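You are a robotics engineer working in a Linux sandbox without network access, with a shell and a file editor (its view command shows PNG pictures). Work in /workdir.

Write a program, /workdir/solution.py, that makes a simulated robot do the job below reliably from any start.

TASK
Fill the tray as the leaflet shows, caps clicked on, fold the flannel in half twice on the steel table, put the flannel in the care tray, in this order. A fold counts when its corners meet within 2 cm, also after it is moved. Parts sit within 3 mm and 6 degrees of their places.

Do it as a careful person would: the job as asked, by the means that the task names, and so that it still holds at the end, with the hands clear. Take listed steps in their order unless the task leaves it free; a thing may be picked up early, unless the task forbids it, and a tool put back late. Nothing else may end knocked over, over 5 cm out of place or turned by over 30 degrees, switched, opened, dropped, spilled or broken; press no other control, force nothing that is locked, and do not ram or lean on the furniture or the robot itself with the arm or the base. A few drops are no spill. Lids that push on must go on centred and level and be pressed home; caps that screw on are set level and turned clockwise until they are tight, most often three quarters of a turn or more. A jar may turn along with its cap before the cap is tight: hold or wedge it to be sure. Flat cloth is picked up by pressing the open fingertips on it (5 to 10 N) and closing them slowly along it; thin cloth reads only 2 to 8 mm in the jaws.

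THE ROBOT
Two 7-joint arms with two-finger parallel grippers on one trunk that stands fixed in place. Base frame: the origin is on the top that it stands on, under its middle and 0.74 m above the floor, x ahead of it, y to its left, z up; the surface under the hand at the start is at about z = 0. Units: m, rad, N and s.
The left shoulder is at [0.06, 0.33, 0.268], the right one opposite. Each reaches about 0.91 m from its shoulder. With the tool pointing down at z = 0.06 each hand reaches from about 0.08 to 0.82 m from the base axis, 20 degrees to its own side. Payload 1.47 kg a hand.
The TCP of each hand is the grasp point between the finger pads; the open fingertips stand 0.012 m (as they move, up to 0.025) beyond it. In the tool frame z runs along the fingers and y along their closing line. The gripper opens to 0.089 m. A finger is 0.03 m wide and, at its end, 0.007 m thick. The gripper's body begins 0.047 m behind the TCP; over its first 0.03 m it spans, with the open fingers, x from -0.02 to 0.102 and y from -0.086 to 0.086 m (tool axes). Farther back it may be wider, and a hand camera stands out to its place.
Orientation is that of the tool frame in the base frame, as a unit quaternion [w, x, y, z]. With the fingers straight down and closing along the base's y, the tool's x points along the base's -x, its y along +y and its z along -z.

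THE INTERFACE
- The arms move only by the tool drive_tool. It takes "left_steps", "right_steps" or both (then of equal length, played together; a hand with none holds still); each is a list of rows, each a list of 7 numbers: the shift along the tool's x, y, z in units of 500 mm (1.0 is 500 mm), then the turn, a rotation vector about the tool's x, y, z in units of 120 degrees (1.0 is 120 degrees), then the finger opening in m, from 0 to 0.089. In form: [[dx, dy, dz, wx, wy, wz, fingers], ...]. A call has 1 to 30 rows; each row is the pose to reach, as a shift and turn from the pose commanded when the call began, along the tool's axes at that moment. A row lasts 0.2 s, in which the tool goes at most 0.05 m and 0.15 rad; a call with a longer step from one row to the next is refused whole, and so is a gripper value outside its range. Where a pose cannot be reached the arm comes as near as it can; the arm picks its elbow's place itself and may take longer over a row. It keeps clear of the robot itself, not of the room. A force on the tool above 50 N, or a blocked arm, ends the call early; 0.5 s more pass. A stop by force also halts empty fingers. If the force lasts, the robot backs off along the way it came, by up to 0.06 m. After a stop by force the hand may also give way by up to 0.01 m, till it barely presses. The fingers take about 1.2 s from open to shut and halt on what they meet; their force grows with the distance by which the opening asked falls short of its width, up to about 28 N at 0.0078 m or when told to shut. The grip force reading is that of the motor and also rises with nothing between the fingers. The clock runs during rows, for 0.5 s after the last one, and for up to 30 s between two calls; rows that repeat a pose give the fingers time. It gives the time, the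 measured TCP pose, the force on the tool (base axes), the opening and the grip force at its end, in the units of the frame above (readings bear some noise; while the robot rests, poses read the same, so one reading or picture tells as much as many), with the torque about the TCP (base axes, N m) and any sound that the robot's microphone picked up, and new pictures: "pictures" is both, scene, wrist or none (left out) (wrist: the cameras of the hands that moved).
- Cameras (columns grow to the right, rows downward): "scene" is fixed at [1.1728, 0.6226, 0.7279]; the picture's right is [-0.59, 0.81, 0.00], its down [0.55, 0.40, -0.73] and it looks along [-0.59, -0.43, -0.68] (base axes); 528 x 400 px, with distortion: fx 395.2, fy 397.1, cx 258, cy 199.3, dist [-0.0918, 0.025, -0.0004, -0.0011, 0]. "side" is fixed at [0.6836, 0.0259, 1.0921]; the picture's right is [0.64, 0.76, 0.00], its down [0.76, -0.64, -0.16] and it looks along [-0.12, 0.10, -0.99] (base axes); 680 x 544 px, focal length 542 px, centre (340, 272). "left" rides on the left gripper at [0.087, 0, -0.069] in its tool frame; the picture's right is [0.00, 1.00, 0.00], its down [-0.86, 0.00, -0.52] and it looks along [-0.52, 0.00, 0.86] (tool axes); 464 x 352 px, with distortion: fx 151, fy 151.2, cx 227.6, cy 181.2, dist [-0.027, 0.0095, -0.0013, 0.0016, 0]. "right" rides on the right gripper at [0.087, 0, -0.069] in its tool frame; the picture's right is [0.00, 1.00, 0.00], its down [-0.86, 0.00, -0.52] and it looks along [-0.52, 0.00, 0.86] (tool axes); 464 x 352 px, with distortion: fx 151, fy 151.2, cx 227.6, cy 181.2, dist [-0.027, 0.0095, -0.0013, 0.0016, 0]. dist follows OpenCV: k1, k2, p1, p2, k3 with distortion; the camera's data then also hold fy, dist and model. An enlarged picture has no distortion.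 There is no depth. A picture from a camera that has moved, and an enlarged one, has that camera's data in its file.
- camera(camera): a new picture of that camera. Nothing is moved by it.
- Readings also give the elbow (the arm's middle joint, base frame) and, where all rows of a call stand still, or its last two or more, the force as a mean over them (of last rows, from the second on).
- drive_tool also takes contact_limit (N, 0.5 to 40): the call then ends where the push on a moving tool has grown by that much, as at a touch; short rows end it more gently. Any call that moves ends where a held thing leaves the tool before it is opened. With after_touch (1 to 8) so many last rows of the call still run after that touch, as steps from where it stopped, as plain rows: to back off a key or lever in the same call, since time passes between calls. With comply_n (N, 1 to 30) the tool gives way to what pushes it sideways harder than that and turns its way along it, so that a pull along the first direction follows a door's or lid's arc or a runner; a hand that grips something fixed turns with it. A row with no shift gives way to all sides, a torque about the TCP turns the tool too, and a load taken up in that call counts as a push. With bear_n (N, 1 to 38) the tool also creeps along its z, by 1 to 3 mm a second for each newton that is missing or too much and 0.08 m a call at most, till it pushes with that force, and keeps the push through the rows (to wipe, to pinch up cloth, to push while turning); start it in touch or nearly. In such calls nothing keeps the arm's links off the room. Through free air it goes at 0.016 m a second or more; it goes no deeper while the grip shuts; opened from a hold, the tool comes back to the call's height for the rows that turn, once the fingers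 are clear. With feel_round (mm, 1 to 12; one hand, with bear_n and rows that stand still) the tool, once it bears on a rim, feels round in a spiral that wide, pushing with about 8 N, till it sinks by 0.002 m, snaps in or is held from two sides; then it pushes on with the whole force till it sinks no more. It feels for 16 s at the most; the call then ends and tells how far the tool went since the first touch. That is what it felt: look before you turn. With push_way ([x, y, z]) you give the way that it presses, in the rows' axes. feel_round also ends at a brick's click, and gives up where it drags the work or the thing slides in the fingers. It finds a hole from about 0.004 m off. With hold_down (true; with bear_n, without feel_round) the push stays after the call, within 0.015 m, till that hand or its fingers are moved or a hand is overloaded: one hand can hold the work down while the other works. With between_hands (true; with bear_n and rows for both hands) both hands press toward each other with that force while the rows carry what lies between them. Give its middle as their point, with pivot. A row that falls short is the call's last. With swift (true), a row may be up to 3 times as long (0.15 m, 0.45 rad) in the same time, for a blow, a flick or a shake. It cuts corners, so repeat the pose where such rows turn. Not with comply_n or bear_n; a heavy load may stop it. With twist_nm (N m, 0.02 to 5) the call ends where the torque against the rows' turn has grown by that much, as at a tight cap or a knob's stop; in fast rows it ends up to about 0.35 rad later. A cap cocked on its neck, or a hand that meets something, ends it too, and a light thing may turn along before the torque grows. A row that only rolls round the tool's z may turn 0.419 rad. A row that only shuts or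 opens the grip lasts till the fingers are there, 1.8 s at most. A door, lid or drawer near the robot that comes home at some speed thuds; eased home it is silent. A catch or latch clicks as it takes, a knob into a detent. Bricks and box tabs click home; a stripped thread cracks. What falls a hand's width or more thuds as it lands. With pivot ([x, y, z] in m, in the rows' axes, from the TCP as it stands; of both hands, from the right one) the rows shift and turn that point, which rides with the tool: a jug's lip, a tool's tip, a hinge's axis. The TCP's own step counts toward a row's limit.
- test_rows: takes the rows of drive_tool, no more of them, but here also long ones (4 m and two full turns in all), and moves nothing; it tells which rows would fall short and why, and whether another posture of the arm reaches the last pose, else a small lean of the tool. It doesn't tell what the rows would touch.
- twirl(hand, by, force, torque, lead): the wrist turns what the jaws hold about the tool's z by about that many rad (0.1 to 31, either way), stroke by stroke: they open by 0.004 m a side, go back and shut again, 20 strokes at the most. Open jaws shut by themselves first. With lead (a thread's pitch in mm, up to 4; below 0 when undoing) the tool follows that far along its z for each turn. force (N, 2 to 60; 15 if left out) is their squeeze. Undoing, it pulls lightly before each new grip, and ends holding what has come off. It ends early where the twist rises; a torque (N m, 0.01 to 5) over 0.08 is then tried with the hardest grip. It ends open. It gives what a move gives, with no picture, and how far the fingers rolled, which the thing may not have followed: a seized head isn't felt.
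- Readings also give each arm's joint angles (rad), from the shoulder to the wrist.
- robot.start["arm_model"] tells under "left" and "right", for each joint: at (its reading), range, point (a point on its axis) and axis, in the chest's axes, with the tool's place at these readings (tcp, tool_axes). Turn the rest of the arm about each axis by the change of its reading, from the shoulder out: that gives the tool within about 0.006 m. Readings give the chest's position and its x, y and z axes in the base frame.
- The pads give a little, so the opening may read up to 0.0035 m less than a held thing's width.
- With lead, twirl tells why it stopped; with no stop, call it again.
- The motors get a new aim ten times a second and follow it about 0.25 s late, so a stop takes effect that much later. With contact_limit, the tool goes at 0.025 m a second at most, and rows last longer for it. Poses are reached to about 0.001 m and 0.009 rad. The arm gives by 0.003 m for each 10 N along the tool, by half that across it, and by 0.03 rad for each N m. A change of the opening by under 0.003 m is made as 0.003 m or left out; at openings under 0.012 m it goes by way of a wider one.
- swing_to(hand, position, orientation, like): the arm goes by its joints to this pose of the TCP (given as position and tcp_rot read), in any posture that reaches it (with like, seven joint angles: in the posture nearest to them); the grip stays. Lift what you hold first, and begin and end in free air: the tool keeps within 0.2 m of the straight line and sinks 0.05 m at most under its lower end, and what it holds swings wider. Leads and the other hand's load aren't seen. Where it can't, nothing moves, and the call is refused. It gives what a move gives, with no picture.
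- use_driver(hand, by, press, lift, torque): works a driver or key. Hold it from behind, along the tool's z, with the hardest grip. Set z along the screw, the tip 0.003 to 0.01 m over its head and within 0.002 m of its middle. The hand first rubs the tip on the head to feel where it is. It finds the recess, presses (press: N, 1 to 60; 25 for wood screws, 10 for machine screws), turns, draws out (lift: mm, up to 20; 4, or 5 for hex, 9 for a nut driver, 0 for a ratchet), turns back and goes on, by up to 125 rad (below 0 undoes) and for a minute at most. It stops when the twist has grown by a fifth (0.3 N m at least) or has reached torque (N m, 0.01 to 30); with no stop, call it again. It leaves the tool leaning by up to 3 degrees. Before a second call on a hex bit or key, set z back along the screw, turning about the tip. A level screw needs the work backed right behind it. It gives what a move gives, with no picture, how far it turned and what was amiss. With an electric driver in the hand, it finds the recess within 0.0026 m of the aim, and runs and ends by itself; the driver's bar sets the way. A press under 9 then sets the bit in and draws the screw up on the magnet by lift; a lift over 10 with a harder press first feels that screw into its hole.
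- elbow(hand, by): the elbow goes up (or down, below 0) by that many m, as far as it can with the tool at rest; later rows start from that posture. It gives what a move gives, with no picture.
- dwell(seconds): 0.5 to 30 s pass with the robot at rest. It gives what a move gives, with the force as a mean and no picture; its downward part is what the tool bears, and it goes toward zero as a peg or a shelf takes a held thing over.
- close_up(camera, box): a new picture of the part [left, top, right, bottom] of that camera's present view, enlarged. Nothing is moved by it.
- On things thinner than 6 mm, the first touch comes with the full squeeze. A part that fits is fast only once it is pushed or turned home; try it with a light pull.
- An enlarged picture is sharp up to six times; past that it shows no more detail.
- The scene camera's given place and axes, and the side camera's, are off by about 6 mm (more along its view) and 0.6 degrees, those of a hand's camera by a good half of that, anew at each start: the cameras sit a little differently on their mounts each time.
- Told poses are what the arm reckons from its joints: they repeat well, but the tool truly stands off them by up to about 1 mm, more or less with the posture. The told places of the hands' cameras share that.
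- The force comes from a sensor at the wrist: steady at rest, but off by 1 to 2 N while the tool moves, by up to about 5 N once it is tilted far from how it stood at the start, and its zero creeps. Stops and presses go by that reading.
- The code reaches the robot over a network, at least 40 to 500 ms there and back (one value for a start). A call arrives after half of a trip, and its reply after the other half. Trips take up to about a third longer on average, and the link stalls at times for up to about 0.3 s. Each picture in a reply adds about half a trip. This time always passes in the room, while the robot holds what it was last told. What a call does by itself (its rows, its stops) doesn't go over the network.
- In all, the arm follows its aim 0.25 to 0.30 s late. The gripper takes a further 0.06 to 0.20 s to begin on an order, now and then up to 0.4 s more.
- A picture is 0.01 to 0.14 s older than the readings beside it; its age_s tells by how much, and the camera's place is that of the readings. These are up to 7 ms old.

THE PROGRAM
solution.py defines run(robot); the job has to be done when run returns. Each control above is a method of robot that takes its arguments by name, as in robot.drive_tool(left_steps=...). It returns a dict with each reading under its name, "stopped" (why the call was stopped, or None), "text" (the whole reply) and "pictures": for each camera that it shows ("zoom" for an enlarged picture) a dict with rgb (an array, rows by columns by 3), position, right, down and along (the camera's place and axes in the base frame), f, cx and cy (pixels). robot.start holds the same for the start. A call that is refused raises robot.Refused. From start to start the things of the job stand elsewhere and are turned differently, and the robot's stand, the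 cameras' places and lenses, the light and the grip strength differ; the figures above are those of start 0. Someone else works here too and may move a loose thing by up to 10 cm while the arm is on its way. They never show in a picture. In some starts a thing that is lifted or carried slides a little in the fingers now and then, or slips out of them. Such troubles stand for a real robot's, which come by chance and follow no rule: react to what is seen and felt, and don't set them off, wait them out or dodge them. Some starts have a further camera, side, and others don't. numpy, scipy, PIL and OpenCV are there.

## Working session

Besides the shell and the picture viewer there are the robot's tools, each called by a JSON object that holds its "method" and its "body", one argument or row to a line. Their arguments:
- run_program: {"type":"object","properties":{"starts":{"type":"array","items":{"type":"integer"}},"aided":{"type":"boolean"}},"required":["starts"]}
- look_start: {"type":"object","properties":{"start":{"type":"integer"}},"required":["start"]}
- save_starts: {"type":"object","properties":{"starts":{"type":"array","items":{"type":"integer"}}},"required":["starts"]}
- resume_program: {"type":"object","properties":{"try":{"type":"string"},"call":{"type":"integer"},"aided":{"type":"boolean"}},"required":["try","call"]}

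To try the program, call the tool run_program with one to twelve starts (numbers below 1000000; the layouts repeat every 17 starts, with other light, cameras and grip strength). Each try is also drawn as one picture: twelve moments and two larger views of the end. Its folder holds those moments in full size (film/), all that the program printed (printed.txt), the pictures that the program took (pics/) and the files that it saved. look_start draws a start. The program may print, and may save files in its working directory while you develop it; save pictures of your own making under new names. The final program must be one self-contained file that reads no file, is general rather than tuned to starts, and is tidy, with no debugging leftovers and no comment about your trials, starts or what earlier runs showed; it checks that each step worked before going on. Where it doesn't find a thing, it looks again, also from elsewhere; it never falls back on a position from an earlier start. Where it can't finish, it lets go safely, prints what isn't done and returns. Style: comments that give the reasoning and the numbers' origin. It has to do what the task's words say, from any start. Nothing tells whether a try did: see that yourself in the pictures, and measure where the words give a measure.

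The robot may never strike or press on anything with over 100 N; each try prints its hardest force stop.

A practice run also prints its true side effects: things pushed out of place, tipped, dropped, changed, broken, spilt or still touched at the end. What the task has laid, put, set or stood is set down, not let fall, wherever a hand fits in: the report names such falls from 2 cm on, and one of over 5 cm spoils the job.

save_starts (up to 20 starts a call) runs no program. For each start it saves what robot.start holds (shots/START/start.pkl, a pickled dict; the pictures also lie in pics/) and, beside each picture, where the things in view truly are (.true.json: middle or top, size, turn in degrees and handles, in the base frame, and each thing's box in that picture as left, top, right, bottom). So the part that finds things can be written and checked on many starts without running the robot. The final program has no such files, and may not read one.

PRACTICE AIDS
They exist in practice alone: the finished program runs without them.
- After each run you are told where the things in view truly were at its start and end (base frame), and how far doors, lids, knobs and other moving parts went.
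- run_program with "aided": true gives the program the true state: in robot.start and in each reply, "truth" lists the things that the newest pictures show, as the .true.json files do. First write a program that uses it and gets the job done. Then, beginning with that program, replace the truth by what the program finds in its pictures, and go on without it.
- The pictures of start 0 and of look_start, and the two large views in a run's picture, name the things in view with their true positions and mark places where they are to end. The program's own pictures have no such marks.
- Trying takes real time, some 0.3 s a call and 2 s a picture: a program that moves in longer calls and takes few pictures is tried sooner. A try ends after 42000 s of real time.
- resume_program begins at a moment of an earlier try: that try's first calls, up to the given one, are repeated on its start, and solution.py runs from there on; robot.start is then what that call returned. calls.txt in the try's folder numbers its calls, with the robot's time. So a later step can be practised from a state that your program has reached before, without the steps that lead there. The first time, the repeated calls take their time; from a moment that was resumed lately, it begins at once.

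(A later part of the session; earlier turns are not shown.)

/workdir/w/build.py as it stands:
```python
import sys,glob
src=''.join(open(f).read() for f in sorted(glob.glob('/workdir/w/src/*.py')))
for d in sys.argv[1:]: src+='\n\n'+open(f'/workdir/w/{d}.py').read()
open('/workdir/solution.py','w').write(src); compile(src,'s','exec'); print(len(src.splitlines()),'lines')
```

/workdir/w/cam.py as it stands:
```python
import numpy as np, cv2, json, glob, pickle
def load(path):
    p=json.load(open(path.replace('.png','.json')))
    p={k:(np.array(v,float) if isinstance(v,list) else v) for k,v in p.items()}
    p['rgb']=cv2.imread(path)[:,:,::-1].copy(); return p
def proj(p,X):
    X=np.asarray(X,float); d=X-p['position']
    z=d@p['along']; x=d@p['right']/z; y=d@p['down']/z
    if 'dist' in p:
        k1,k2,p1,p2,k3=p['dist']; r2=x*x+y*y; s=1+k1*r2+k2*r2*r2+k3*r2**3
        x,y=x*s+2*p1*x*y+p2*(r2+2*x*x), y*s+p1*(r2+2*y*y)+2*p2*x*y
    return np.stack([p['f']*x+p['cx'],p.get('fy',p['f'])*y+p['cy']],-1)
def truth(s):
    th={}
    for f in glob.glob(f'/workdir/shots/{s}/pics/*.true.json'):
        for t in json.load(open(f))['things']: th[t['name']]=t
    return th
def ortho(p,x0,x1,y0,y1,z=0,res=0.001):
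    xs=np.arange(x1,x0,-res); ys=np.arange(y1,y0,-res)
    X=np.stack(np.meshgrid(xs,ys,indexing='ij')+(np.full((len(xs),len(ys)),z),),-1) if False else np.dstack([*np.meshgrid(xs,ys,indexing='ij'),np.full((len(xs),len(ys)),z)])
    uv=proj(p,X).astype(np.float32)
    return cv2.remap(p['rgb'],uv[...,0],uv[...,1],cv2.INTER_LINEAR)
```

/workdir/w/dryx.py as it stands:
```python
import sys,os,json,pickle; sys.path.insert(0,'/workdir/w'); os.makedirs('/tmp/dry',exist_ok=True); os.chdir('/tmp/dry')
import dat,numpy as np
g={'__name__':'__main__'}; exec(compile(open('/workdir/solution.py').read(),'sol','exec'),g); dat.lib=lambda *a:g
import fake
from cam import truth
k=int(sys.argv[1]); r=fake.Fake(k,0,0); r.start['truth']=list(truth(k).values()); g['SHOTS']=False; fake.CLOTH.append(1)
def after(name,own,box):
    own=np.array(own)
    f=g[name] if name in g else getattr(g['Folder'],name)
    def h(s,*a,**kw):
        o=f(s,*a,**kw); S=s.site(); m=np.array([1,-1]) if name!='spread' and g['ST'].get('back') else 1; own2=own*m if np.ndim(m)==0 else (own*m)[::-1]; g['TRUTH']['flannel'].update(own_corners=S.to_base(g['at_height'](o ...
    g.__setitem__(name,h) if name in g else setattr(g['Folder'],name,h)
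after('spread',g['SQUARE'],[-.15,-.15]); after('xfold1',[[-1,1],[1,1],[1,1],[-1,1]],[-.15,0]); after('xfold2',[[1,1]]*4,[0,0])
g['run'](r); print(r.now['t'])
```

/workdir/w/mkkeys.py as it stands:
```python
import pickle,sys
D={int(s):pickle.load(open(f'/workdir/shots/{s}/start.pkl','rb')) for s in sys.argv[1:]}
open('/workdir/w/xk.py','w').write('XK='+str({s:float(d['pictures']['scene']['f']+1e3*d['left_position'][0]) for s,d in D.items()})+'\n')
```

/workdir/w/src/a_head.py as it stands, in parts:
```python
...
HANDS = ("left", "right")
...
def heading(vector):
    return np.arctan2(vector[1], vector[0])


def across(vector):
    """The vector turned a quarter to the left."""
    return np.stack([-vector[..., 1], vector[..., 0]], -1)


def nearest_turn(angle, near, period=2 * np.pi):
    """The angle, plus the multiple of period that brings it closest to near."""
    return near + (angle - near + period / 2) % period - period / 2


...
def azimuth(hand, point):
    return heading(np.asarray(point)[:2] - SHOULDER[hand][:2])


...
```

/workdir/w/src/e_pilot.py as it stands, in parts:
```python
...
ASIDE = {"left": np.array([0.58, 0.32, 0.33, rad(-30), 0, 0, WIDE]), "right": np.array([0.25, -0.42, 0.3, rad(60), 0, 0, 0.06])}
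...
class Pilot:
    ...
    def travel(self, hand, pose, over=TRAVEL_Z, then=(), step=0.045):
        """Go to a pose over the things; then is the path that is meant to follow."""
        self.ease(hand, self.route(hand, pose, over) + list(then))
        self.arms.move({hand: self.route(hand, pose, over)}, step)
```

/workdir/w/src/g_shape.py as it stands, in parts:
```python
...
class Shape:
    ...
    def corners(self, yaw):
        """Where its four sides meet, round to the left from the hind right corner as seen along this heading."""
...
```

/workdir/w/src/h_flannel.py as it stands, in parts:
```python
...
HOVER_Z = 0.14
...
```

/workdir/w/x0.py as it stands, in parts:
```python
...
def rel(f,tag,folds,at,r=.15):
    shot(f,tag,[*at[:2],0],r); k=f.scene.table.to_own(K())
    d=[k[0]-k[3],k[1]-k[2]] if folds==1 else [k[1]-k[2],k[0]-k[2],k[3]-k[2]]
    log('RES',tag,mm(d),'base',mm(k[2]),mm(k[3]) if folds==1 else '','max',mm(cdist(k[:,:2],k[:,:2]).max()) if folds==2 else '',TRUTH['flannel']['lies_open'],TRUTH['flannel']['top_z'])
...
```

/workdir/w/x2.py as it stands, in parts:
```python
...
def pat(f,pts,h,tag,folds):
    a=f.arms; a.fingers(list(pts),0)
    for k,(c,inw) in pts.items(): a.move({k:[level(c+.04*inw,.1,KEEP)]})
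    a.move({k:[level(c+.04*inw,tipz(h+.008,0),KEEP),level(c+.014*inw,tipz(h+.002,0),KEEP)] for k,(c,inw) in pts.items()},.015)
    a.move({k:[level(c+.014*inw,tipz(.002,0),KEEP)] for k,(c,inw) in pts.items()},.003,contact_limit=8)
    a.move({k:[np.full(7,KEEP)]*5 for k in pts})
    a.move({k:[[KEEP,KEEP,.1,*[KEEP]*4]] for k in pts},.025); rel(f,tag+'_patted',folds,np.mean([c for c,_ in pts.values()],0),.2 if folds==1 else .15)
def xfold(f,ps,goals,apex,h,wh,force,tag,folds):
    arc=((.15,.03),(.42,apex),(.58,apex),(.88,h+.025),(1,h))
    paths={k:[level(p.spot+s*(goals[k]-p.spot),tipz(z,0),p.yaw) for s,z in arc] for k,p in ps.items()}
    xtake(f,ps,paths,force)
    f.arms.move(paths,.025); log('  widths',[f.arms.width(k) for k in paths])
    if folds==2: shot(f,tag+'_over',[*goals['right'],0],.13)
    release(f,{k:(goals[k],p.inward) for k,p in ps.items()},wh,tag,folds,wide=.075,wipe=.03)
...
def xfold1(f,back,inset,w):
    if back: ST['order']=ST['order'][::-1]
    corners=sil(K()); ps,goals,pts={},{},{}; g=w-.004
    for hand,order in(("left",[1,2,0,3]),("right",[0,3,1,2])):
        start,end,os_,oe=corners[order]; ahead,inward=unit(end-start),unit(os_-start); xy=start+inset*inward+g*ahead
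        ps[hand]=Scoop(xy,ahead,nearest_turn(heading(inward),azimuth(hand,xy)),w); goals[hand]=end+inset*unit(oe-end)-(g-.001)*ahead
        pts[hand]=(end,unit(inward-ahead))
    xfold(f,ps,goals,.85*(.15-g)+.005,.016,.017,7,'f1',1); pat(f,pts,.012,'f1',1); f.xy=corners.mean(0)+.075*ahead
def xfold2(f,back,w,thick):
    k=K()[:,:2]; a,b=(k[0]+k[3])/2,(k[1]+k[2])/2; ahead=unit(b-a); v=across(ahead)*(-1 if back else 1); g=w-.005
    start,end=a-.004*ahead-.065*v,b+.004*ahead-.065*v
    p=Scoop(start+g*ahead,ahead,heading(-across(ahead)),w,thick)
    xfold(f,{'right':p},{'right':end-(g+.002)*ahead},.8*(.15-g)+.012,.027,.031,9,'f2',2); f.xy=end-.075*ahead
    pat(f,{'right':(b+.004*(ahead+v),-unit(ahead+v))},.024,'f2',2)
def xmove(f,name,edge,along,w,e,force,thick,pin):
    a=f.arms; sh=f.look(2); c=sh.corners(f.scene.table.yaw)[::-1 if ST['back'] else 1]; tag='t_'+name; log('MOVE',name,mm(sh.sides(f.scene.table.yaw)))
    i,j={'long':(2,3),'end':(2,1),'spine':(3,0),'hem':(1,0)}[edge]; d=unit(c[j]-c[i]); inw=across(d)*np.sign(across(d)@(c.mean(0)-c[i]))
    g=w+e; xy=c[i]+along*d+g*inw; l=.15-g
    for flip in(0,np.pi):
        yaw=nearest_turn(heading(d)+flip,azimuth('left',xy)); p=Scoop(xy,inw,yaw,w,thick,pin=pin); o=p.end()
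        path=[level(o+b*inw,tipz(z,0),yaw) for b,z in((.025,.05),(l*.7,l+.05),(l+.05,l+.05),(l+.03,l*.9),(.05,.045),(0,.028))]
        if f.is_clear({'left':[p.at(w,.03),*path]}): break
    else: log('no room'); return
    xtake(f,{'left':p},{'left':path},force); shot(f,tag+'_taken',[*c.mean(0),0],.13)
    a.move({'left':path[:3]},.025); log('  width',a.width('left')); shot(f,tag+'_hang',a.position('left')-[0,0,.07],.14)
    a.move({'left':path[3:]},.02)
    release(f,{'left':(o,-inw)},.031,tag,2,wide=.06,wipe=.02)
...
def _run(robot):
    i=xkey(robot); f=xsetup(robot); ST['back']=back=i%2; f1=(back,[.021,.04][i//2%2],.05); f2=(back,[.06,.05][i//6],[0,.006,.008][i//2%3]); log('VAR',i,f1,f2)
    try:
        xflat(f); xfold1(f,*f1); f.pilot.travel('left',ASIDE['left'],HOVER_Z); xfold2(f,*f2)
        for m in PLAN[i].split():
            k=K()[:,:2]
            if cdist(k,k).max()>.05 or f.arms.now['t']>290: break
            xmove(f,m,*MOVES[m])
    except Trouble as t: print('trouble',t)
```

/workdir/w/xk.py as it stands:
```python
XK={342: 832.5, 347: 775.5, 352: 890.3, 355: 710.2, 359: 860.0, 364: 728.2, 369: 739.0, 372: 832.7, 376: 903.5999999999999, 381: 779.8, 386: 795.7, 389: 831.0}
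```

```bash
cd /workdir/w; python3 mkkeys.py 352 369 386 403 420 437 454 471 488 505 522 539; cat xk.py; sed -n 60,120p fake.py | grep -n "return" | cut -c1-260; cd ..; python3 w/build.py dev xk x0 x2; for s in 352 369 437; do python3 w/dryx.py $s 2>&1 | tail -3 | cut -c1-200;  grep -c RES /tmp/dry/log.txt; grep "MOVE\|room\|VAR\|SHORT" /tmp/dry/log.txt | tr '\n' ' '; done
```

```text
XK={352: 890.3, 369: 739.0, 386: 795.7, 403: 830.8, 420: 869.0, 437: 849.7, 454: 854.4, 471: 900.3, 488: 899.2, 505: 894.4, 522: 784.2, 539: 919.1}
31:        s.now['t']+=.2*n+.7; s.now['stopped']=stop; return dict(s.now,heard=heard)
32:    def swing_to(s,hand,position,orientation,like): s.now[hand+'_joint angles']=like; s.now['t']+=2; s.now['stopped']=None; return dict(s.now)
34:        R=s.R(h); c=dict(s.start['pictures'][h]); c.update(position=s.now[h+'_position']+R@np.array([.087,0,-.069]),right=R[:,1],down=R@np.array([-.8557,0,-.5174]),along=R@np.array([-.5174,0,.8557])); return c
61:        c['rgb']=np.clip(im,0,255).astype(np.uint8); s.last=c['rgb']; return c
2026 lines
245.10000000000002
14
[7 12] VAR 0 (0, 0.021, 0.05) (0, 0.06, 0) [69 134] MOVE S1 [148, 148, 148, 148] [84 161] MOVE L1 [148, 148, 148, 148] [84 161] no room [88 165] MOVE E1 [148, 148, 149, 148] [103 192] MOVE S0 [148, 148, 148, 148] [118 220] MOVE L0 [148, 149, 148, 148] 244.4000000000001
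14
[7 12] VAR 1 (1, 0.021, 0.05) (1, 0.06, 0) [67 131] MOVE L1 [148, 148, 148, 148] [82 162] MOVE S1 [148, 148, 148, 148] [97 190] MOVE H1 [148, 148, 149, 148] [97 190] no room [101 194] MOVE E1 [148, 148, 149, 148] [116 221] MOVE S0 [148, 148, 149, 148]    LIMIT right [ 0.6 -0.3  0.2  3.1  0.9  0.1  0.8] 105
251.3
14
[7 12] VAR 5 (1, 0.021, 0.05) (1, 0.06, 0.008) [72 138] MOVE S1 [148, 148, 148, 148] [87 166] MOVE H1 [148, 148, 148, 148] [87 166] no room [91 170] MOVE L1 [148, 148, 149, 148] [106 201] MOVE S0 [148, 148, 149, 148] [121 229] MOVE E1 [148, 148, 149, 148] 
```

```bash
cd /workdir/w; python3 - <<'E'
s=open('x2.py').read()
s=s.replace("ST['order']=ST['order'][::-1]","ST['order']=np.roll(ST['order'],2)")
s=s.replace('''for hand,order in(("left",[1,2,0,3]),("right",[0,3,1,2])):''','''for hand,order in zip(HANDS[::-1 if back else 1],([1,2,0,3],[0,3,1,2])):''')
s=s.replace("v=across(ahead)*(-1 if back else 1)","v=across(ahead); hand='left' if back else 'right'; f.pilot.travel('right' if back else 'left',ASIDE['right' if back else 'left'],HOVER_Z)")
s=s.replace("heading(-across(ahead)),w,thick)","nearest_turn(heading(-across(ahead)),azimuth(hand,start),np.pi),w,thick)")
s=s.replace("xfold(f,{'right':p},{'right':end","xfold(f,{hand:p},{hand:end").replace("pat(f,{'right':(b","pat(f,{hand:(b").replace("[*goals['right'],0]","[*list(goals.values())[0],0]")
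s=s.replace("c=sh.corners(f.scene.table.yaw)[::-1 if ST['back'] else 1]","c=np.roll(sh.corners(f.scene.table.yaw),2*ST['back'],0)")
s=s.replace(" f.pilot.travel('left',ASIDE['left'],HOVER_Z); xfold2"," xfold2").replace("ST['back']=back=i%2;","ST['back']=back=int(i%4>0);").replace("[.021,.04][i//2%2]","[.021,.04][(i+i//4)%2]").replace("[0,.006,.008][i//2%3]","[0,.006,.008][i%3]")
open('x2.py','w').write(s)
s=open('x0.py').read()
s=s.replace("d=[k[0]-k[3],k[1]-k[2]] if folds==1 else [k[1]-k[2],k[0]-k[2],k[3]-k[2]]","d=np.array([k[0]-k[3],k[1]-k[2]] if folds==1 else [k[1]-k[2],k[0]-k[2],k[3]-k[2]])*([-1,-1,1] if ST.get('back') else 1)")
open('x0.py','w').write(s)
s=open('dryx.py').read()
s=s.replace("m=np.array([1,-1]) if","m=np.array([-1,-1]) if").replace("(own*m)[::-1]","np.roll(own*m,2,0)")
open('dryx.py','w').write(s)
s=open('fake.py').read()
s=s.replace("return dict(s.now,heard=heard)","return dict(s.now,heard=heard,text='')")
open('fake.py','w').write(s)
E
cd ..; python3 w/build.py dev xk x0 x2; for s in 369 437 403; do python3 w/dryx.py $s 2>&1 | tail -3 | cut -c1-200;  grep -c RES /tmp/dry/log.txt; grep "MOVE\|room\|VAR\|SHORT" /tmp/dry/log.txt | cut -d']' -f2| cut -c1-50| tr '\n' ' '; done
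```

```text
2026 lines
272.20000000000005
16
 VAR 1 (1, 0.04, 0.05) (1, 0.06, 0.006)  MOVE L1 [148, 148, 148, 148  MOVE S1 [148, 148, 148, 148  MOVE H1 [148, 148, 149, 148  MOVE E1 [148, 148, 149, 147  MOVE S0 [148, 148, 149, 148    LIMIT left [ 1.7  0.4 -0.5  2.4  0.   0.   2. ] 168
274.1
16
 VAR 5 (1, 0.021, 0.05) (1, 0.06, 0.008)  MOVE S1 [148, 148, 148, 148  MOVE H1 [148, 148, 148, 148  MOVE L1 [148, 148, 149, 148  MOVE S0 [148, 148, 149, 147  MOVE E1 [148, 148, 149, 148    LIMIT left [ 1.7  0.4 -0.5  2.4 -0.   0.1  2.1] 227
274.80000000000007
16
 VAR 3 (1, 0.04, 0.05) (1, 0.06, 0)  MOVE S0 [148, 148, 148, 148  MOVE L0 [148, 148, 148, 148  MOVE S1 [148, 148, 149, 148  MOVE H1 [148, 148, 149, 147  MOVE L1 [148, 148, 149, 148 
```

{"method": "run_program", "body": {
  "starts": [352,369,386,403,420,437,454,471,488,505,522,539],
  "aided": true
}}

```text
start 352: the program ran to its end; ended at 282 s after 154 calls; force stops 0; side effects: none; picture: runs/015_start352/film.png
truly, at the start (base frame, m): antiseptic spray bottle middle [0.662, 0.192, 0.042], turned -55.0 degrees; mouth drops bottle middle [0.783, 0.526, 0.036], turned 175.0 degrees; wound gel jar middle [0.746, 0.248, 0.026], turned 41.0 degrees; wound powder shaker middle [0.703, 0.496, 0.033], turned 51.0 degrees; swab tube middle [0.742, 0.44, 0.038], turned 66.0 degrees; orange cap middle [0.712, 0.401, 0.013], turned -41.0 degrees; blue cap middle [0.79, 0.328, 0.012], turned -38.0 degrees; white cap middle [0.649, 0.118, 0.008], turned -142.0 degrees; yellow cap middle [0.485, 0.128, 0.009], turned -78.0 degrees; red cap middle [0.575, 0.119, 0.01], turned -66.0 degrees; flannel middle [0.323, -0.04, 0.018], its own corners [[0.292, -0.132, 0.003], [0.296, -0.014, 0.003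], [0.292, 0.108, 0.003], [0.432, -0.098, 0.003]], 37% lying open; steel table top [0.322, 0.244, 0.0], turned 45.0 degrees; care tray inside top [0.513, 0.336, 0.004], turned 45.0 degrees; leaflet middle [0.323, 0.49, 0.133], turned 41.0 degrees; care tray middle [0.532, 0.316, 0.017], turned 45.0 degrees
truly, at the end (base frame, m): antiseptic spray bottle middle [0.662, 0.192, 0.042], turned -55.0 degrees; mouth drops bottle middle [0.783, 0.526, 0.036], turned 175.0 degrees; wound gel jar middle [0.746, 0.248, 0.026], turned 41.0 degrees; wound powder shaker middle [0.703, 0.496, 0.033], turned 51.0 degrees; swab tube middle [0.742, 0.44, 0.038], turned 66.0 degrees; orange cap middle [0.712, 0.401, 0.013], turned -41.0 degrees; blue cap middle [0.79, 0.328, 0.012], turned -38.0 degrees; white cap middle [0.649, 0.118, 0.008], turned -142.0 degrees; yellow cap middle [0.485, 0.128, 0.009], turned -78.0 degrees; red cap middle [0.575, 0.119, 0.01], turned -66.0 degrees; flannel middle [0.307, 0.103, 0.011], its own corners [[0.269, 0.172, 0.024], [0.27, 0.208, 0.003], [0.278, 0.212, 0.008], [0.302, 0.194, 0.016]], 29% lying open; steel table top [0.322, 0.244, 0.0], turned 45.0 degrees; care tray inside top [0.513, 0.336, 0.004], turned 45.0 degrees; leaflet middle [0.323, 0.49, 0.133], turned 41.0 degrees; care tray middle [0.532, 0.316, 0.017], turned 45.0 degrees

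start 369: the program ran to its end; ended at 261 s after 138 calls; force stops 0; side effects: none; picture: runs/015_start369/film.png
truly, at the start (base frame, m): antiseptic spray bottle middle [0.662, 0.192, 0.042], turned -55.0 degrees; mouth drops bottle middle [0.783, 0.526, 0.036], turned 175.0 degrees; wound gel jar middle [0.746, 0.248, 0.026], turned 41.0 degrees; wound powder shaker middle [0.703, 0.496, 0.033], turned 51.0 degrees; swab tube middle [0.742, 0.44, 0.038], turned 66.0 degrees; orange cap middle [0.712, 0.401, 0.013], turned -41.0 degrees; blue cap middle [0.79, 0.328, 0.012], turned -38.0 degrees; white cap middle [0.649, 0.118, 0.008], turned -142.0 degrees; yellow cap middle [0.485, 0.128, 0.009], turned -78.0 degrees; red cap middle [0.575, 0.119, 0.01], turned -66.0 degrees; flannel middle [0.323, -0.04, 0.018], its own corners [[0.292, -0.132, 0.003], [0.296, -0.014, 0.003], [0.292, 0.108, 0.003], [0.432, -0.098, 0.003]], 37% lying open; steel table top [0.322, 0.244, 0.0], turned 45.0 degrees; care tray inside top [0.513, 0.336, 0.004], turned 45.0 degrees; leaflet middle [0.323, 0.49, 0.133], turned 41.0 degrees; care tray middle [0.532, 0.316, 0.017], turned 45.0 degrees
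truly, at the end (base frame, m): antiseptic spray bottle middle [0.662, 0.192, 0.042], turned -55.0 degrees; mouth drops bottle middle [0.783, 0.526, 0.036], turned 175.0 degrees; wound gel jar middle [0.746, 0.248, 0.026], turned 41.0 degrees; wound powder shaker middle [0.703, 0.496, 0.033], turned 51.0 degrees; swab tube middle [0.742, 0.44, 0.038], turned 66.0 degrees; orange cap middle [0.712, 0.401, 0.013], turned -41.0 degrees; blue cap middle [0.79, 0.328, 0.012], turned -38.0 degrees; white cap middle [0.649, 0.118, 0.008], turned -142.0 degrees; yellow cap middle [0.485, 0.128, 0.009], turned -78.0 degrees; red cap middle [0.575, 0.119, 0.01], turned -66.0 degrees; flannel middle [0.307, -0.186, 0.012], its own corners [[0.301, -0.302, 0.003], [0.31, -0.276, 0.018], [0.328, -0.264, 0.025], [0.317, -0.287, 0.003]], 30% lying open; steel table top [0.322, 0.244, 0.0], turned 45.0 degrees; care tray inside top [0.513, 0.336, 0.004], turned 45.0 degrees

start 386: the program ran to its end; ended at 208 s after 113 calls; force stops 0; side effects: none; picture: runs/015_start386/film.png
truly, at the start (base frame, m): antiseptic spray bottle middle [0.662, 0.192, 0.042], turned -55.0 degrees; mouth drops bottle middle [0.783, 0.526, 0.036], turned 175.0 degrees; wound gel jar middle [0.746, 0.248, 0.026], turned 41.0 degrees; wound powder shaker middle [0.703, 0.496, 0.033], turned 51.0 degrees; swab tube middle [0.742, 0.44, 0.038], turned 66.0 degrees; orange cap middle [0.712, 0.401, 0.013], turned -41.0 degrees; blue cap middle [0.79, 0.328, 0.012], turned -38.0 degrees; white cap middle [0.649, 0.118, 0.008], turned -142.0 degrees; yellow cap middle [0.485, 0.128, 0.009], turned -78.0 degrees; red cap middle [0.575, 0.119, 0.01], turned -66.0 degrees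; flannel middle [0.323, -0.04, 0.018], its own corners [[0.292, -0.132, 0.003], [0.296, -0.014, 0.003], [0.292, 0.108, 0.003], [0.432, -0.098, 0.003]], 37% lying open; steel table top [0.322, 0.244, 0.0], turned 45.0 degrees; care tray inside top [0.513, 0.336, 0.004], turned 45.0 degrees; leaflet middle [0.323, 0.49, 0.133], turned 41.0 degrees; care tray middle [0.532, 0.316, 0.017], turned 45.0 degrees
truly, at the end (base frame, m): antiseptic spray bottle middle [0.662, 0.192, 0.042], turned -55.0 degrees; mouth drops bottle middle [0.783, 0.526, 0.036], turned 175.0 degrees; wound gel jar middle [0.746, 0.248, 0.026], turned 41.0 degrees; wound powder shaker middle [0.703, 0.496, 0.033], turned 51.0 degrees; swab tube middle [0.742, 0.44, 0.038], turned 66.0 degrees; orange cap middle [0.712, 0.401, 0.013], turned -41.0 degrees; blue cap middle [0.79, 0.328, 0.012], turned -38.0 degrees; white cap middle [0.649, 0.118, 0.008], turned -142.0 degrees; yellow cap middle [0.485, 0.128, 0.009], turned -78.0 degrees; red cap middle [0.575, 0.119, 0.01], turned -66.0 degrees; flannel middle [0.314, -0.184, 0.017], its own corners [[0.314, -0.279, 0.005], [0.296, -0.272, 0.009], [0.333, -0.277, 0.017], [0.364, -0.231, 0.003]], 24% lying open; steel table top [0.322, 0.244, 0.0], turned 45.0 degrees; care tray inside top [0.513, 0.336, 0.004], turned 45.0 degrees

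start 403: the program ran to its end; ended at 309 s after 112 calls; force stops 0; side effects: none; picture: runs/015_start403/film.png
truly, at the start (base frame, m): antiseptic spray bottle middle [0.662, 0.192, 0.042], turned -55.0 degrees; mouth drops bottle middle [0.783, 0.526, 0.036], turned 175.0 degrees; wound gel jar middle [0.746, 0.248, 0.026], turned 41.0 degrees; wound powder shaker middle [0.703, 0.496, 0.033], turned 51.0 degrees; swab tube middle [0.742, 0.44, 0.038], turned 66.0 degrees; orange cap middle [0.712, 0.401, 0.013], turned -41.0 degrees; blue cap middle [0.79, 0.328, 0.012], turned -38.0 degrees; white cap middle [0.649, 0.118, 0.008], turned -142.0 degrees; yellow cap middle [0.485, 0.128, 0.009], turned -78.0 degrees; red cap middle [0.575, 0.119, 0.01], turned -66.0 degrees; flannel middle [0.323, -0.04, 0.018], its own corners [[0.292, -0.132, 0.003], [0.296, -0.014, 0.003], [0.292, 0.108, 0.003], [0.432, -0.098, 0.003]], 37% lying open; steel table top [0.322, 0.244, 0.0], turned 45.0 degrees; care tray inside top [0.513, 0.336, 0.004], turned 45.0 degrees; leaflet middle [0.323, 0.49, 0.133], turned 41.0 degrees; care tray middle [0.532, 0.316, 0.017], turned 45.0 degrees
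truly, at the end (base frame, m): antiseptic spray bottle middle [0.662, 0.192, 0.042], turned -55.0 degrees; mouth drops bottle middle [0.783, 0.526, 0.036], turned 175.0 degrees; wound gel jar middle [0.746, 0.248, 0.026], turned 41.0 degrees; wound powder shaker middle [0.703, 0.496, 0.033], turned 51.0 degrees; swab tube middle [0.742, 0.44, 0.038], turned 66.0 degrees; orange cap middle [0.712, 0.401, 0.013], turned -41.0 degrees; blue cap middle [0.79, 0.328, 0.012], turned -38.0 degrees; white cap middle [0.649, 0.118, 0.008], turned -142.0 degrees; yellow cap middle [0.485, 0.128, 0.009], turned -78.0 degrees; red cap middle [0.575, 0.119, 0.01], turned -66.0 degrees; flannel middle [0.344, -0.223, 0.008], its own corners [[0.338, -0.306, -0.043], [0.345, -0.307, -0.014], [0.371, -0.297, -0.012], [0.339, -0.288, -0.052]], 26% lying open; steel table top [0.322, 0.244, 0.0], turned 45.0 degrees; care tray inside top [0.513, 0.336, 0.004], turned 45.0 degrees

start 420: the program ran to its end; ended at 127 s after 57 calls; force stops 0; side effects: ck flannel is still touched; picture: runs/015_start420/film.png
truly, at the start (base frame, m): antiseptic spray bottle middle [0.662, 0.192, 0.042], turned -55.0 degrees; mouth drops bottle middle [0.783, 0.526, 0.036], turned 175.0 degrees; wound gel jar middle [0.746, 0.248, 0.026], turned 41.0 degrees; wound powder shaker middle [0.703, 0.496, 0.033], turned 51.0 degrees; swab tube middle [0.742, 0.44, 0.038], turned 66.0 degrees; orange cap middle [0.712, 0.401, 0.013], turned -41.0 degrees; blue cap middle [0.79, 0.328, 0.012], turned -38.0 degrees; white cap middle [0.649, 0.118, 0.008], turned -142.0 degrees; yellow cap middle [0.485, 0.128, 0.009], turned -78.0 degrees; red cap middle [0.575, 0.119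, 0.01], turned -66.0 degrees; flannel middle [0.323, -0.04, 0.018], its own corners [[0.292, -0.132, 0.003], [0.296, -0.014, 0.003], [0.292, 0.108, 0.003], [0.432, -0.098, 0.003]], 37% lying open; steel table top [0.322, 0.244, 0.0], turned 45.0 degrees; care tray inside top [0.513, 0.336, 0.004], turned 45.0 degrees; leaflet middle [0.323, 0.49, 0.133], turned 41.0 degrees; care tray middle [0.532, 0.316, 0.017], turned 45.0 degrees
truly, at the end (base frame, m): antiseptic spray bottle middle [0.662, 0.192, 0.042], turned -55.0 degrees; mouth drops bottle middle [0.783, 0.526, 0.036], turned 175.0 degrees; wound gel jar middle [0.746, 0.248, 0.026], turned 41.0 degrees; wound powder shaker middle [0.703, 0.496, 0.033], turned 51.0 degrees; swab tube middle [0.742, 0.44, 0.038], turned 66.0 degrees; orange cap middle [0.712, 0.401, 0.013], turned -41.0 degrees; blue cap middle [0.79, 0.328, 0.012], turned -38.0 degrees; white cap middle [0.649, 0.118, 0.008], turned -142.0 degrees; yellow cap middle [0.485, 0.128, 0.009], turned -78.0 degrees; red cap middle [0.575, 0.119, 0.01], turned -66.0 degrees; flannel middle [0.247, -0.001, 0.007], its own corners [[0.121, -0.054, 0.006], [0.294, 0.149, 0.003], [0.295, 0.154, 0.012], [0.103, -0.055, 0.026]], 48% lying open; steel table top [0.322, 0.244, 0.0], turned 45.0 degrees; care tray inside top [0.513, 0.336, 0.004], turned 45.0 degrees; care tray middle [0.532, 0.316, 0.017], turned 45.0 degrees; leaflet middle [0.323, 0.49, 0.133], turned 41.0 degrees
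trouble the arm does not get there

start 437: the program ran to its end; ended at 204 s after 111 calls; force stops 0; side effects: none; picture: runs/015_start437/film.png
truly, at the start (base frame, m): antiseptic spray bottle middle [0.662, 0.192, 0.042], turned -55.0 degrees; mouth drops bottle middle [0.783, 0.526, 0.036], turned 175.0 degrees; wound gel jar middle [0.746, 0.248, 0.026], turned 41.0 degrees; wound powder shaker middle [0.703, 0.496, 0.033], turned 51.0 degrees; swab tube middle [0.742, 0.44, 0.038], turned 66.0 degrees; orange cap middle [0.712, 0.401, 0.013], turned -41.0 degrees; blue cap middle [0.79, 0.328, 0.012], turned -38.0 degrees; white cap middle [0.649, 0.118, 0.008], turned -142.0 degrees; yellow cap middle [0.485, 0.128, 0.009], turned -78.0 degrees; red cap middle [0.575, 0.119, 0.01], turned -66.0 degrees; flannel middle [0.323, -0.04, 0.018], its own corners [[0.292, -0.132, 0.003], [0.296, -0.014, 0.003], [0.292, 0.108, 0.003], [0.432, -0.098, 0.003]], 37% lying open; steel table top [0.322, 0.244, 0.0], turned 45.0 degrees; care tray inside top [0.513, 0.336, 0.004], turned 45.0 degrees; leaflet middle [0.323, 0.49, 0.133], turned 41.0 degrees; care tray middle [0.532, 0.316, 0.017], turned 45.0 degrees
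truly, at the end (base frame, m): antiseptic spray bottle middle [0.662, 0.192, 0.042], turned -55.0 degrees; mouth drops bottle middle [0.783, 0.526, 0.036], turned 175.0 degrees; wound gel jar middle [0.746, 0.248, 0.026], turned 41.0 degrees; wound powder shaker middle [0.703, 0.496, 0.033], turned 51.0 degrees; swab tube middle [0.742, 0.44, 0.038], turned 66.0 degrees; orange cap middle [0.712, 0.401, 0.013], turned -41.0 degrees; blue cap middle [0.79, 0.328, 0.012], turned -38.0 degrees; white cap middle [0.649, 0.118, 0.008], turned -142.0 degrees; yellow cap middle [0.485, 0.128, 0.009], turned -78.0 degrees; red cap middle [0.575, 0.119, 0.01], turned -66.0 degrees; flannel middle [0.313, -0.18, 0.012], its own corners [[0.322, -0.284, 0.011], [0.321, -0.272, 0.017], [0.339, -0.263, 0.025], [0.328, -0.286, 0.002]], 27% lying open; steel table top [0.322, 0.244, 0.0], turned 45.0 degrees; care tray inside top [0.513, 0.336, 0.004], turned 45.0 degrees
trouble the arm does not get there

start 454: the program ran to its end; ended at 299 s after 154 calls; force stops 0; side effects: none; picture: runs/015_start454/film.png
truly, at the start (base frame, m): antiseptic spray bottle middle [0.662, 0.192, 0.042], turned -55.0 degrees; mouth drops bottle middle [0.783, 0.526, 0.036], turned 175.0 degrees; wound gel jar middle [0.746, 0.248, 0.026], turned 41.0 degrees; wound powder shaker middle [0.703, 0.496, 0.033], turned 51.0 degrees; swab tube middle [0.742, 0.44, 0.038], turned 66.0 degrees; orange cap middle [0.712, 0.401, 0.013], turned -41.0 degrees; blue cap middle [0.79, 0.328, 0.012], turned -38.0 degrees; white cap middle [0.649, 0.118, 0.008], turned -142.0 degrees; yellow cap middle [0.485, 0.128, 0.009], turned -78.0 degrees; red cap middle [0.575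, 0.119, 0.01], turned -66.0 degrees; flannel middle [0.323, -0.04, 0.018], its own corners [[0.292, -0.132, 0.003], [0.296, -0.014, 0.003], [0.292, 0.108, 0.003], [0.432, -0.098, 0.003]], 37% lying open; steel table top [0.322, 0.244, 0.0], turned 45.0 degrees; care tray inside top [0.513, 0.336, 0.004], turned 45.0 degrees; leaflet middle [0.323, 0.49, 0.133], turned 41.0 degrees; care tray middle [0.532, 0.316, 0.017], turned 45.0 degrees
truly, at the end (base frame, m): antiseptic spray bottle middle [0.662, 0.192, 0.042], turned -55.0 degrees; mouth drops bottle middle [0.783, 0.526, 0.036], turned 175.0 degrees; wound gel jar middle [0.746, 0.248, 0.026], turned 41.0 degrees; wound powder shaker middle [0.703, 0.496, 0.033], turned 51.0 degrees; swab tube middle [0.742, 0.44, 0.038], turned 66.0 degrees; orange cap middle [0.712, 0.401, 0.013], turned -41.0 degrees; blue cap middle [0.79, 0.328, 0.012], turned -38.0 degrees; white cap middle [0.649, 0.118, 0.008], turned -142.0 degrees; yellow cap middle [0.485, 0.128, 0.009], turned -78.0 degrees; red cap middle [0.575, 0.119, 0.01], turned -66.0 degrees; flannel middle [0.317, -0.203, 0.013], its own corners [[0.376, -0.291, -0.02], [0.36, -0.282, 0.015], [0.374, -0.259, 0.024], [0.384, -0.265, -0.023]], 29% lying open; steel table top [0.322, 0.244, 0.0], turned 45.0 degrees; care tray inside top [0.513, 0.336, 0.004], turned 45.0 degrees

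start 471: the program ran to its end; ended at 249 s after 133 calls; force stops 0; side effects: none; picture: runs/015_start471/film.png
truly, at the start (base frame, m): antiseptic spray bottle middle [0.662, 0.192, 0.042], turned -55.0 degrees; mouth drops bottle middle [0.783, 0.526, 0.036], turned 175.0 degrees; wound gel jar middle [0.746, 0.248, 0.026], turned 41.0 degrees; wound powder shaker middle [0.703, 0.496, 0.033], turned 51.0 degrees; swab tube middle [0.742, 0.44, 0.038], turned 66.0 degrees; orange cap middle [0.712, 0.401, 0.013], turned -41.0 degrees; blue cap middle [0.79, 0.328, 0.012], turned -38.0 degrees; white cap middle [0.649, 0.118, 0.008], turned -142.0 degrees; yellow cap middle [0.485, 0.128, 0.009], turned -78.0 degrees; red cap middle [0.575, 0.119, 0.01], turned -66.0 degrees; flannel middle [0.323, -0.04, 0.018], its own corners [[0.292, -0.132, 0.003], [0.296, -0.014, 0.003], [0.292, 0.108, 0.003], [0.432, -0.098, 0.003]], 37% lying open; steel table top [0.322, 0.244, 0.0], turned 45.0 degrees; care tray inside top [0.513, 0.336, 0.004], turned 45.0 degrees; leaflet middle [0.323, 0.49, 0.133], turned 41.0 degrees; care tray middle [0.532, 0.316, 0.017], turned 45.0 degrees
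truly, at the end (base frame, m): antiseptic spray bottle middle [0.662, 0.192, 0.042], turned -55.0 degrees; mouth drops bottle middle [0.783, 0.526, 0.036], turned 175.0 degrees; wound gel jar middle [0.746, 0.248, 0.026], turned 41.0 degrees; wound powder shaker middle [0.703, 0.496, 0.033], turned 51.0 degrees; swab tube middle [0.742, 0.44, 0.038], turned 66.0 degrees; orange cap middle [0.712, 0.401, 0.013], turned -41.0 degrees; blue cap middle [0.79, 0.328, 0.012], turned -38.0 degrees; white cap middle [0.649, 0.118, 0.008], turned -142.0 degrees; yellow cap middle [0.485, 0.128, 0.009], turned -78.0 degrees; red cap middle [0.575, 0.119, 0.01], turned -66.0 degrees; flannel middle [0.326, -0.199, 0.014], its own corners [[0.344, -0.303, -0.006], [0.334, -0.293, 0.013], [0.354, -0.283, 0.019], [0.355, -0.291, -0.011]], 28% lying open; steel table top [0.322, 0.244, 0.0], turned 45.0 degrees; care tray inside top [0.513, 0.336, 0.004], turned 45.0 degrees
trouble the arm does not get there

start 488: the program ran to its end; ended at 110 s after 60 calls; force stops 1, the hardest at 50 N; side effects: ck flannel is still touched; picture: runs/015_start488/film.png
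truly, at the start (base frame, m): antiseptic spray bottle middle [0.662, 0.192, 0.042], turned -55.0 degrees; mouth drops bottle middle [0.783, 0.526, 0.036], turned 175.0 degrees; wound gel jar middle [0.746, 0.248, 0.026], turned 41.0 degrees; wound powder shaker middle [0.703, 0.496, 0.033], turned 51.0 degrees; swab tube middle [0.742, 0.44, 0.038], turned 66.0 degrees; orange cap middle [0.712, 0.401, 0.013], turned -41.0 degrees; blue cap middle [0.79, 0.328, 0.012], turned -38.0 degrees; white cap middle [0.649, 0.118, 0.008], turned -142.0 degrees; yellow cap middle [0.485, 0.128, 0.009], turned -78.0 degrees; red cap middle [0.575, 0.119, 0.01], turned -66.0 degrees; flannel middle [0.323, -0.04, 0.018], its own corners [[0.292, -0.132, 0.003], [0.296, -0.014, 0.003], [0.292, 0.108, 0.003], [0.432, -0.098, 0.003]], 37% lying open; steel table top [0.322, 0.244, 0.0], turned 45.0 degrees; care tray inside top [0.513, 0.336, 0.004], turned 45.0 degrees; leaflet middle [0.323, 0.49, 0.133], turned 41.0 degrees; care tray middle [0.532, 0.316, 0.017], turned 45.0 degrees
truly, at the end (base frame, m): antiseptic spray bottle middle [0.662, 0.192, 0.042], turned -55.0 degrees; mouth drops bottle middle [0.783, 0.526, 0.036], turned 175.0 degrees; wound gel jar middle [0.746, 0.248, 0.026], turned 41.0 degrees; wound powder shaker middle [0.703, 0.496, 0.033], turned 51.0 degrees; swab tube middle [0.742, 0.44, 0.038], turned 66.0 degrees; orange cap middle [0.712, 0.401, 0.013], turned -41.0 degrees; blue cap middle [0.79, 0.328, 0.012], turned -38.0 degrees; white cap middle [0.649, 0.118, 0.008], turned -142.0 degrees; yellow cap middle [0.485, 0.128, 0.009], turned -78.0 degrees; red cap middle [0.575, 0.119, 0.01], turned -66.0 degrees; flannel middle [0.248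, -0.004, 0.007], its own corners [[0.117, -0.06, 0.015], [0.299, 0.148, 0.003], [0.3, 0.151, 0.015], [0.116, -0.073, 0.028]], 49% lying open; steel table top [0.322, 0.244, 0.0], turned 45.0 degrees; care tray inside top [0.513, 0.336, 0.004], turned 45.0 degrees; care tray middle [0.532, 0.316, 0.017], turned 45.0 degrees; leaflet middle [0.323, 0.49, 0.133], turned 41.0 degrees
trouble stopped in row 8 (right hand): the force on the tool passed its limit at 50 N (the readings are from after the stop); the commanded pose is now the me

start 505: the program ran to its end; ended at 317 s after 152 calls; force stops 0; side effects: none; picture: runs/015_start505/film.png
truly, at the start (base frame, m): antiseptic spray bottle middle [0.662, 0.192, 0.042], turned -55.0 degrees; mouth drops bottle middle [0.783, 0.526, 0.036], turned 175.0 degrees; wound gel jar middle [0.746, 0.248, 0.026], turned 41.0 degrees; wound powder shaker middle [0.703, 0.496, 0.033], turned 51.0 degrees; swab tube middle [0.742, 0.44, 0.038], turned 66.0 degrees; orange cap middle [0.712, 0.401, 0.013], turned -41.0 degrees; blue cap middle [0.79, 0.328, 0.012], turned -38.0 degrees; white cap middle [0.649, 0.118, 0.008], turned -142.0 degrees; yellow cap middle [0.485, 0.128, 0.009], turned -78.0 degrees; red cap middle [0.575, 0.119, 0.01], turned -66.0 degrees; flannel middle [0.323, -0.04, 0.018], its own corners [[0.292, -0.132, 0.003], [0.296, -0.014, 0.003], [0.292, 0.108, 0.003], [0.432, -0.098, 0.003]], 37% lying open; steel table top [0.322, 0.244, 0.0], turned 45.0 degrees; care tray inside top [0.513, 0.336, 0.004], turned 45.0 degrees; leaflet middle [0.323, 0.49, 0.133], turned 41.0 degrees; care tray middle [0.532, 0.316, 0.017], turned 45.0 degrees
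truly, at the end (base frame, m): antiseptic spray bottle middle [0.662, 0.192, 0.042], turned -55.0 degrees; mouth drops bottle middle [0.783, 0.526, 0.036], turned 175.0 degrees; wound gel jar middle [0.746, 0.248, 0.026], turned 41.0 degrees; wound powder shaker middle [0.703, 0.496, 0.033], turned 51.0 degrees; swab tube middle [0.742, 0.44, 0.038], turned 66.0 degrees; orange cap middle [0.712, 0.401, 0.013], turned -41.0 degrees; blue cap middle [0.79, 0.328, 0.012], turned -38.0 degrees; white cap middle [0.649, 0.118, 0.008], turned -142.0 degrees; yellow cap middle [0.485, 0.128, 0.009], turned -78.0 degrees; red cap middle [0.575, 0.119, 0.01], turned -66.0 degrees; flannel middle [0.312, -0.182, 0.012], its own corners [[0.328, -0.292, 0.008], [0.296, -0.283, 0.005], [0.29, -0.271, 0.017], [0.313, -0.266, 0.03]], 29% lying open; steel table top [0.322, 0.244, 0.0], turned 45.0 degrees; care tray inside top [0.513, 0.336, 0.004], turned 45.0 degrees

start 522: the program ran to its end; ended at 241 s after 123 calls; force stops 0; side effects: none; picture: runs/015_start522/film.png
truly, at the start (base frame, m): antiseptic spray bottle middle [0.662, 0.192, 0.042], turned -55.0 degrees; mouth drops bottle middle [0.783, 0.526, 0.036], turned 175.0 degrees; wound gel jar middle [0.746, 0.248, 0.026], turned 41.0 degrees; wound powder shaker middle [0.703, 0.496, 0.033], turned 51.0 degrees; swab tube middle [0.742, 0.44, 0.038], turned 66.0 degrees; orange cap middle [0.712, 0.401, 0.013], turned -41.0 degrees; blue cap middle [0.79, 0.328, 0.012], turned -38.0 degrees; white cap middle [0.649, 0.118, 0.008], turned -142.0 degrees; yellow cap middle [0.485, 0.128, 0.009], turned -78.0 degrees; red cap middle [0.575, 0.119, 0.01], turned -66.0 degrees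; flannel middle [0.323, -0.04, 0.018], its own corners [[0.292, -0.132, 0.003], [0.296, -0.014, 0.003], [0.292, 0.108, 0.003], [0.432, -0.098, 0.003]], 37% lying open; steel table top [0.322, 0.244, 0.0], turned 45.0 degrees; care tray inside top [0.513, 0.336, 0.004], turned 45.0 degrees; leaflet middle [0.323, 0.49, 0.133], turned 41.0 degrees; care tray middle [0.532, 0.316, 0.017], turned 45.0 degrees
truly, at the end (base frame, m): antiseptic spray bottle middle [0.662, 0.192, 0.042], turned -55.0 degrees; mouth drops bottle middle [0.783, 0.526, 0.036], turned 175.0 degrees; wound gel jar middle [0.746, 0.248, 0.026], turned 41.0 degrees; wound powder shaker middle [0.703, 0.496, 0.033], turned 51.0 degrees; swab tube middle [0.742, 0.44, 0.038], turned 66.0 degrees; orange cap middle [0.712, 0.401, 0.013], turned -41.0 degrees; blue cap middle [0.79, 0.328, 0.012], turned -38.0 degrees; white cap middle [0.649, 0.118, 0.008], turned -142.0 degrees; yellow cap middle [0.485, 0.128, 0.009], turned -78.0 degrees; red cap middle [0.575, 0.119, 0.01], turned -66.0 degrees; flannel middle [0.3, -0.196, 0.012], its own corners [[0.329, -0.301, 0.011], [0.307, -0.282, 0.015], [0.329, -0.276, 0.019], [0.331, -0.306, -0.002]], 29% lying open; steel table top [0.322, 0.244, 0.0], turned 45.0 degrees; care tray inside top [0.513, 0.336, 0.004], turned 45.0 degrees

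start 539: the program ran to its end; ended at 262 s after 139 calls; force stops 0; side effects: none; picture: runs/015_start539/film.png
truly, at the start (base frame, m): antiseptic spray bottle middle [0.662, 0.192, 0.042], turned -55.0 degrees; mouth drops bottle middle [0.783, 0.526, 0.036], turned 175.0 degrees; wound gel jar middle [0.746, 0.248, 0.026], turned 41.0 degrees; wound powder shaker middle [0.703, 0.496, 0.033], turned 51.0 degrees; swab tube middle [0.742, 0.44, 0.038], turned 66.0 degrees; orange cap middle [0.712, 0.401, 0.013], turned -41.0 degrees; blue cap middle [0.79, 0.328, 0.012], turned -38.0 degrees; white cap middle [0.649, 0.118, 0.008], turned -142.0 degrees; yellow cap middle [0.485, 0.128, 0.009], turned -78.0 degrees; red cap middle [0.575, 0.119, 0.01], turned -66.0 degrees; flannel middle [0.323, -0.04, 0.018], its own corners [[0.292, -0.132, 0.003], [0.296, -0.014, 0.003], [0.292, 0.108, 0.003], [0.432, -0.098, 0.003]], 37% lying open; steel table top [0.322, 0.244, 0.0], turned 45.0 degrees; care tray inside top [0.513, 0.336, 0.004], turned 45.0 degrees; leaflet middle [0.323, 0.49, 0.133], turned 41.0 degrees; care tray middle [0.532, 0.316, 0.017], turned 45.0 degrees
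truly, at the end (base frame, m): antiseptic spray bottle middle [0.662, 0.192, 0.042], turned -55.0 degrees; mouth drops bottle middle [0.783, 0.526, 0.036], turned 175.0 degrees; wound gel jar middle [0.746, 0.248, 0.026], turned 41.0 degrees; wound powder shaker middle [0.703, 0.496, 0.033], turned 51.0 degrees; swab tube middle [0.742, 0.44, 0.038], turned 66.0 degrees; orange cap middle [0.712, 0.401, 0.013], turned -41.0 degrees; blue cap middle [0.79, 0.328, 0.012], turned -38.0 degrees; white cap middle [0.649, 0.118, 0.008], turned -142.0 degrees; yellow cap middle [0.485, 0.128, 0.009], turned -78.0 degrees; red cap middle [0.575, 0.119, 0.01], turned -66.0 degrees; flannel middle [0.302, -0.192, 0.013], its own corners [[0.335, -0.295, 0.008], [0.312, -0.275, 0.016], [0.323, -0.26, 0.022], [0.332, -0.302, -0.006]], 29% lying open; steel table top [0.322, 0.244, 0.0], turned 45.0 degrees; care tray inside top [0.513, 0.336, 0.004], turned 45.0 degrees
```

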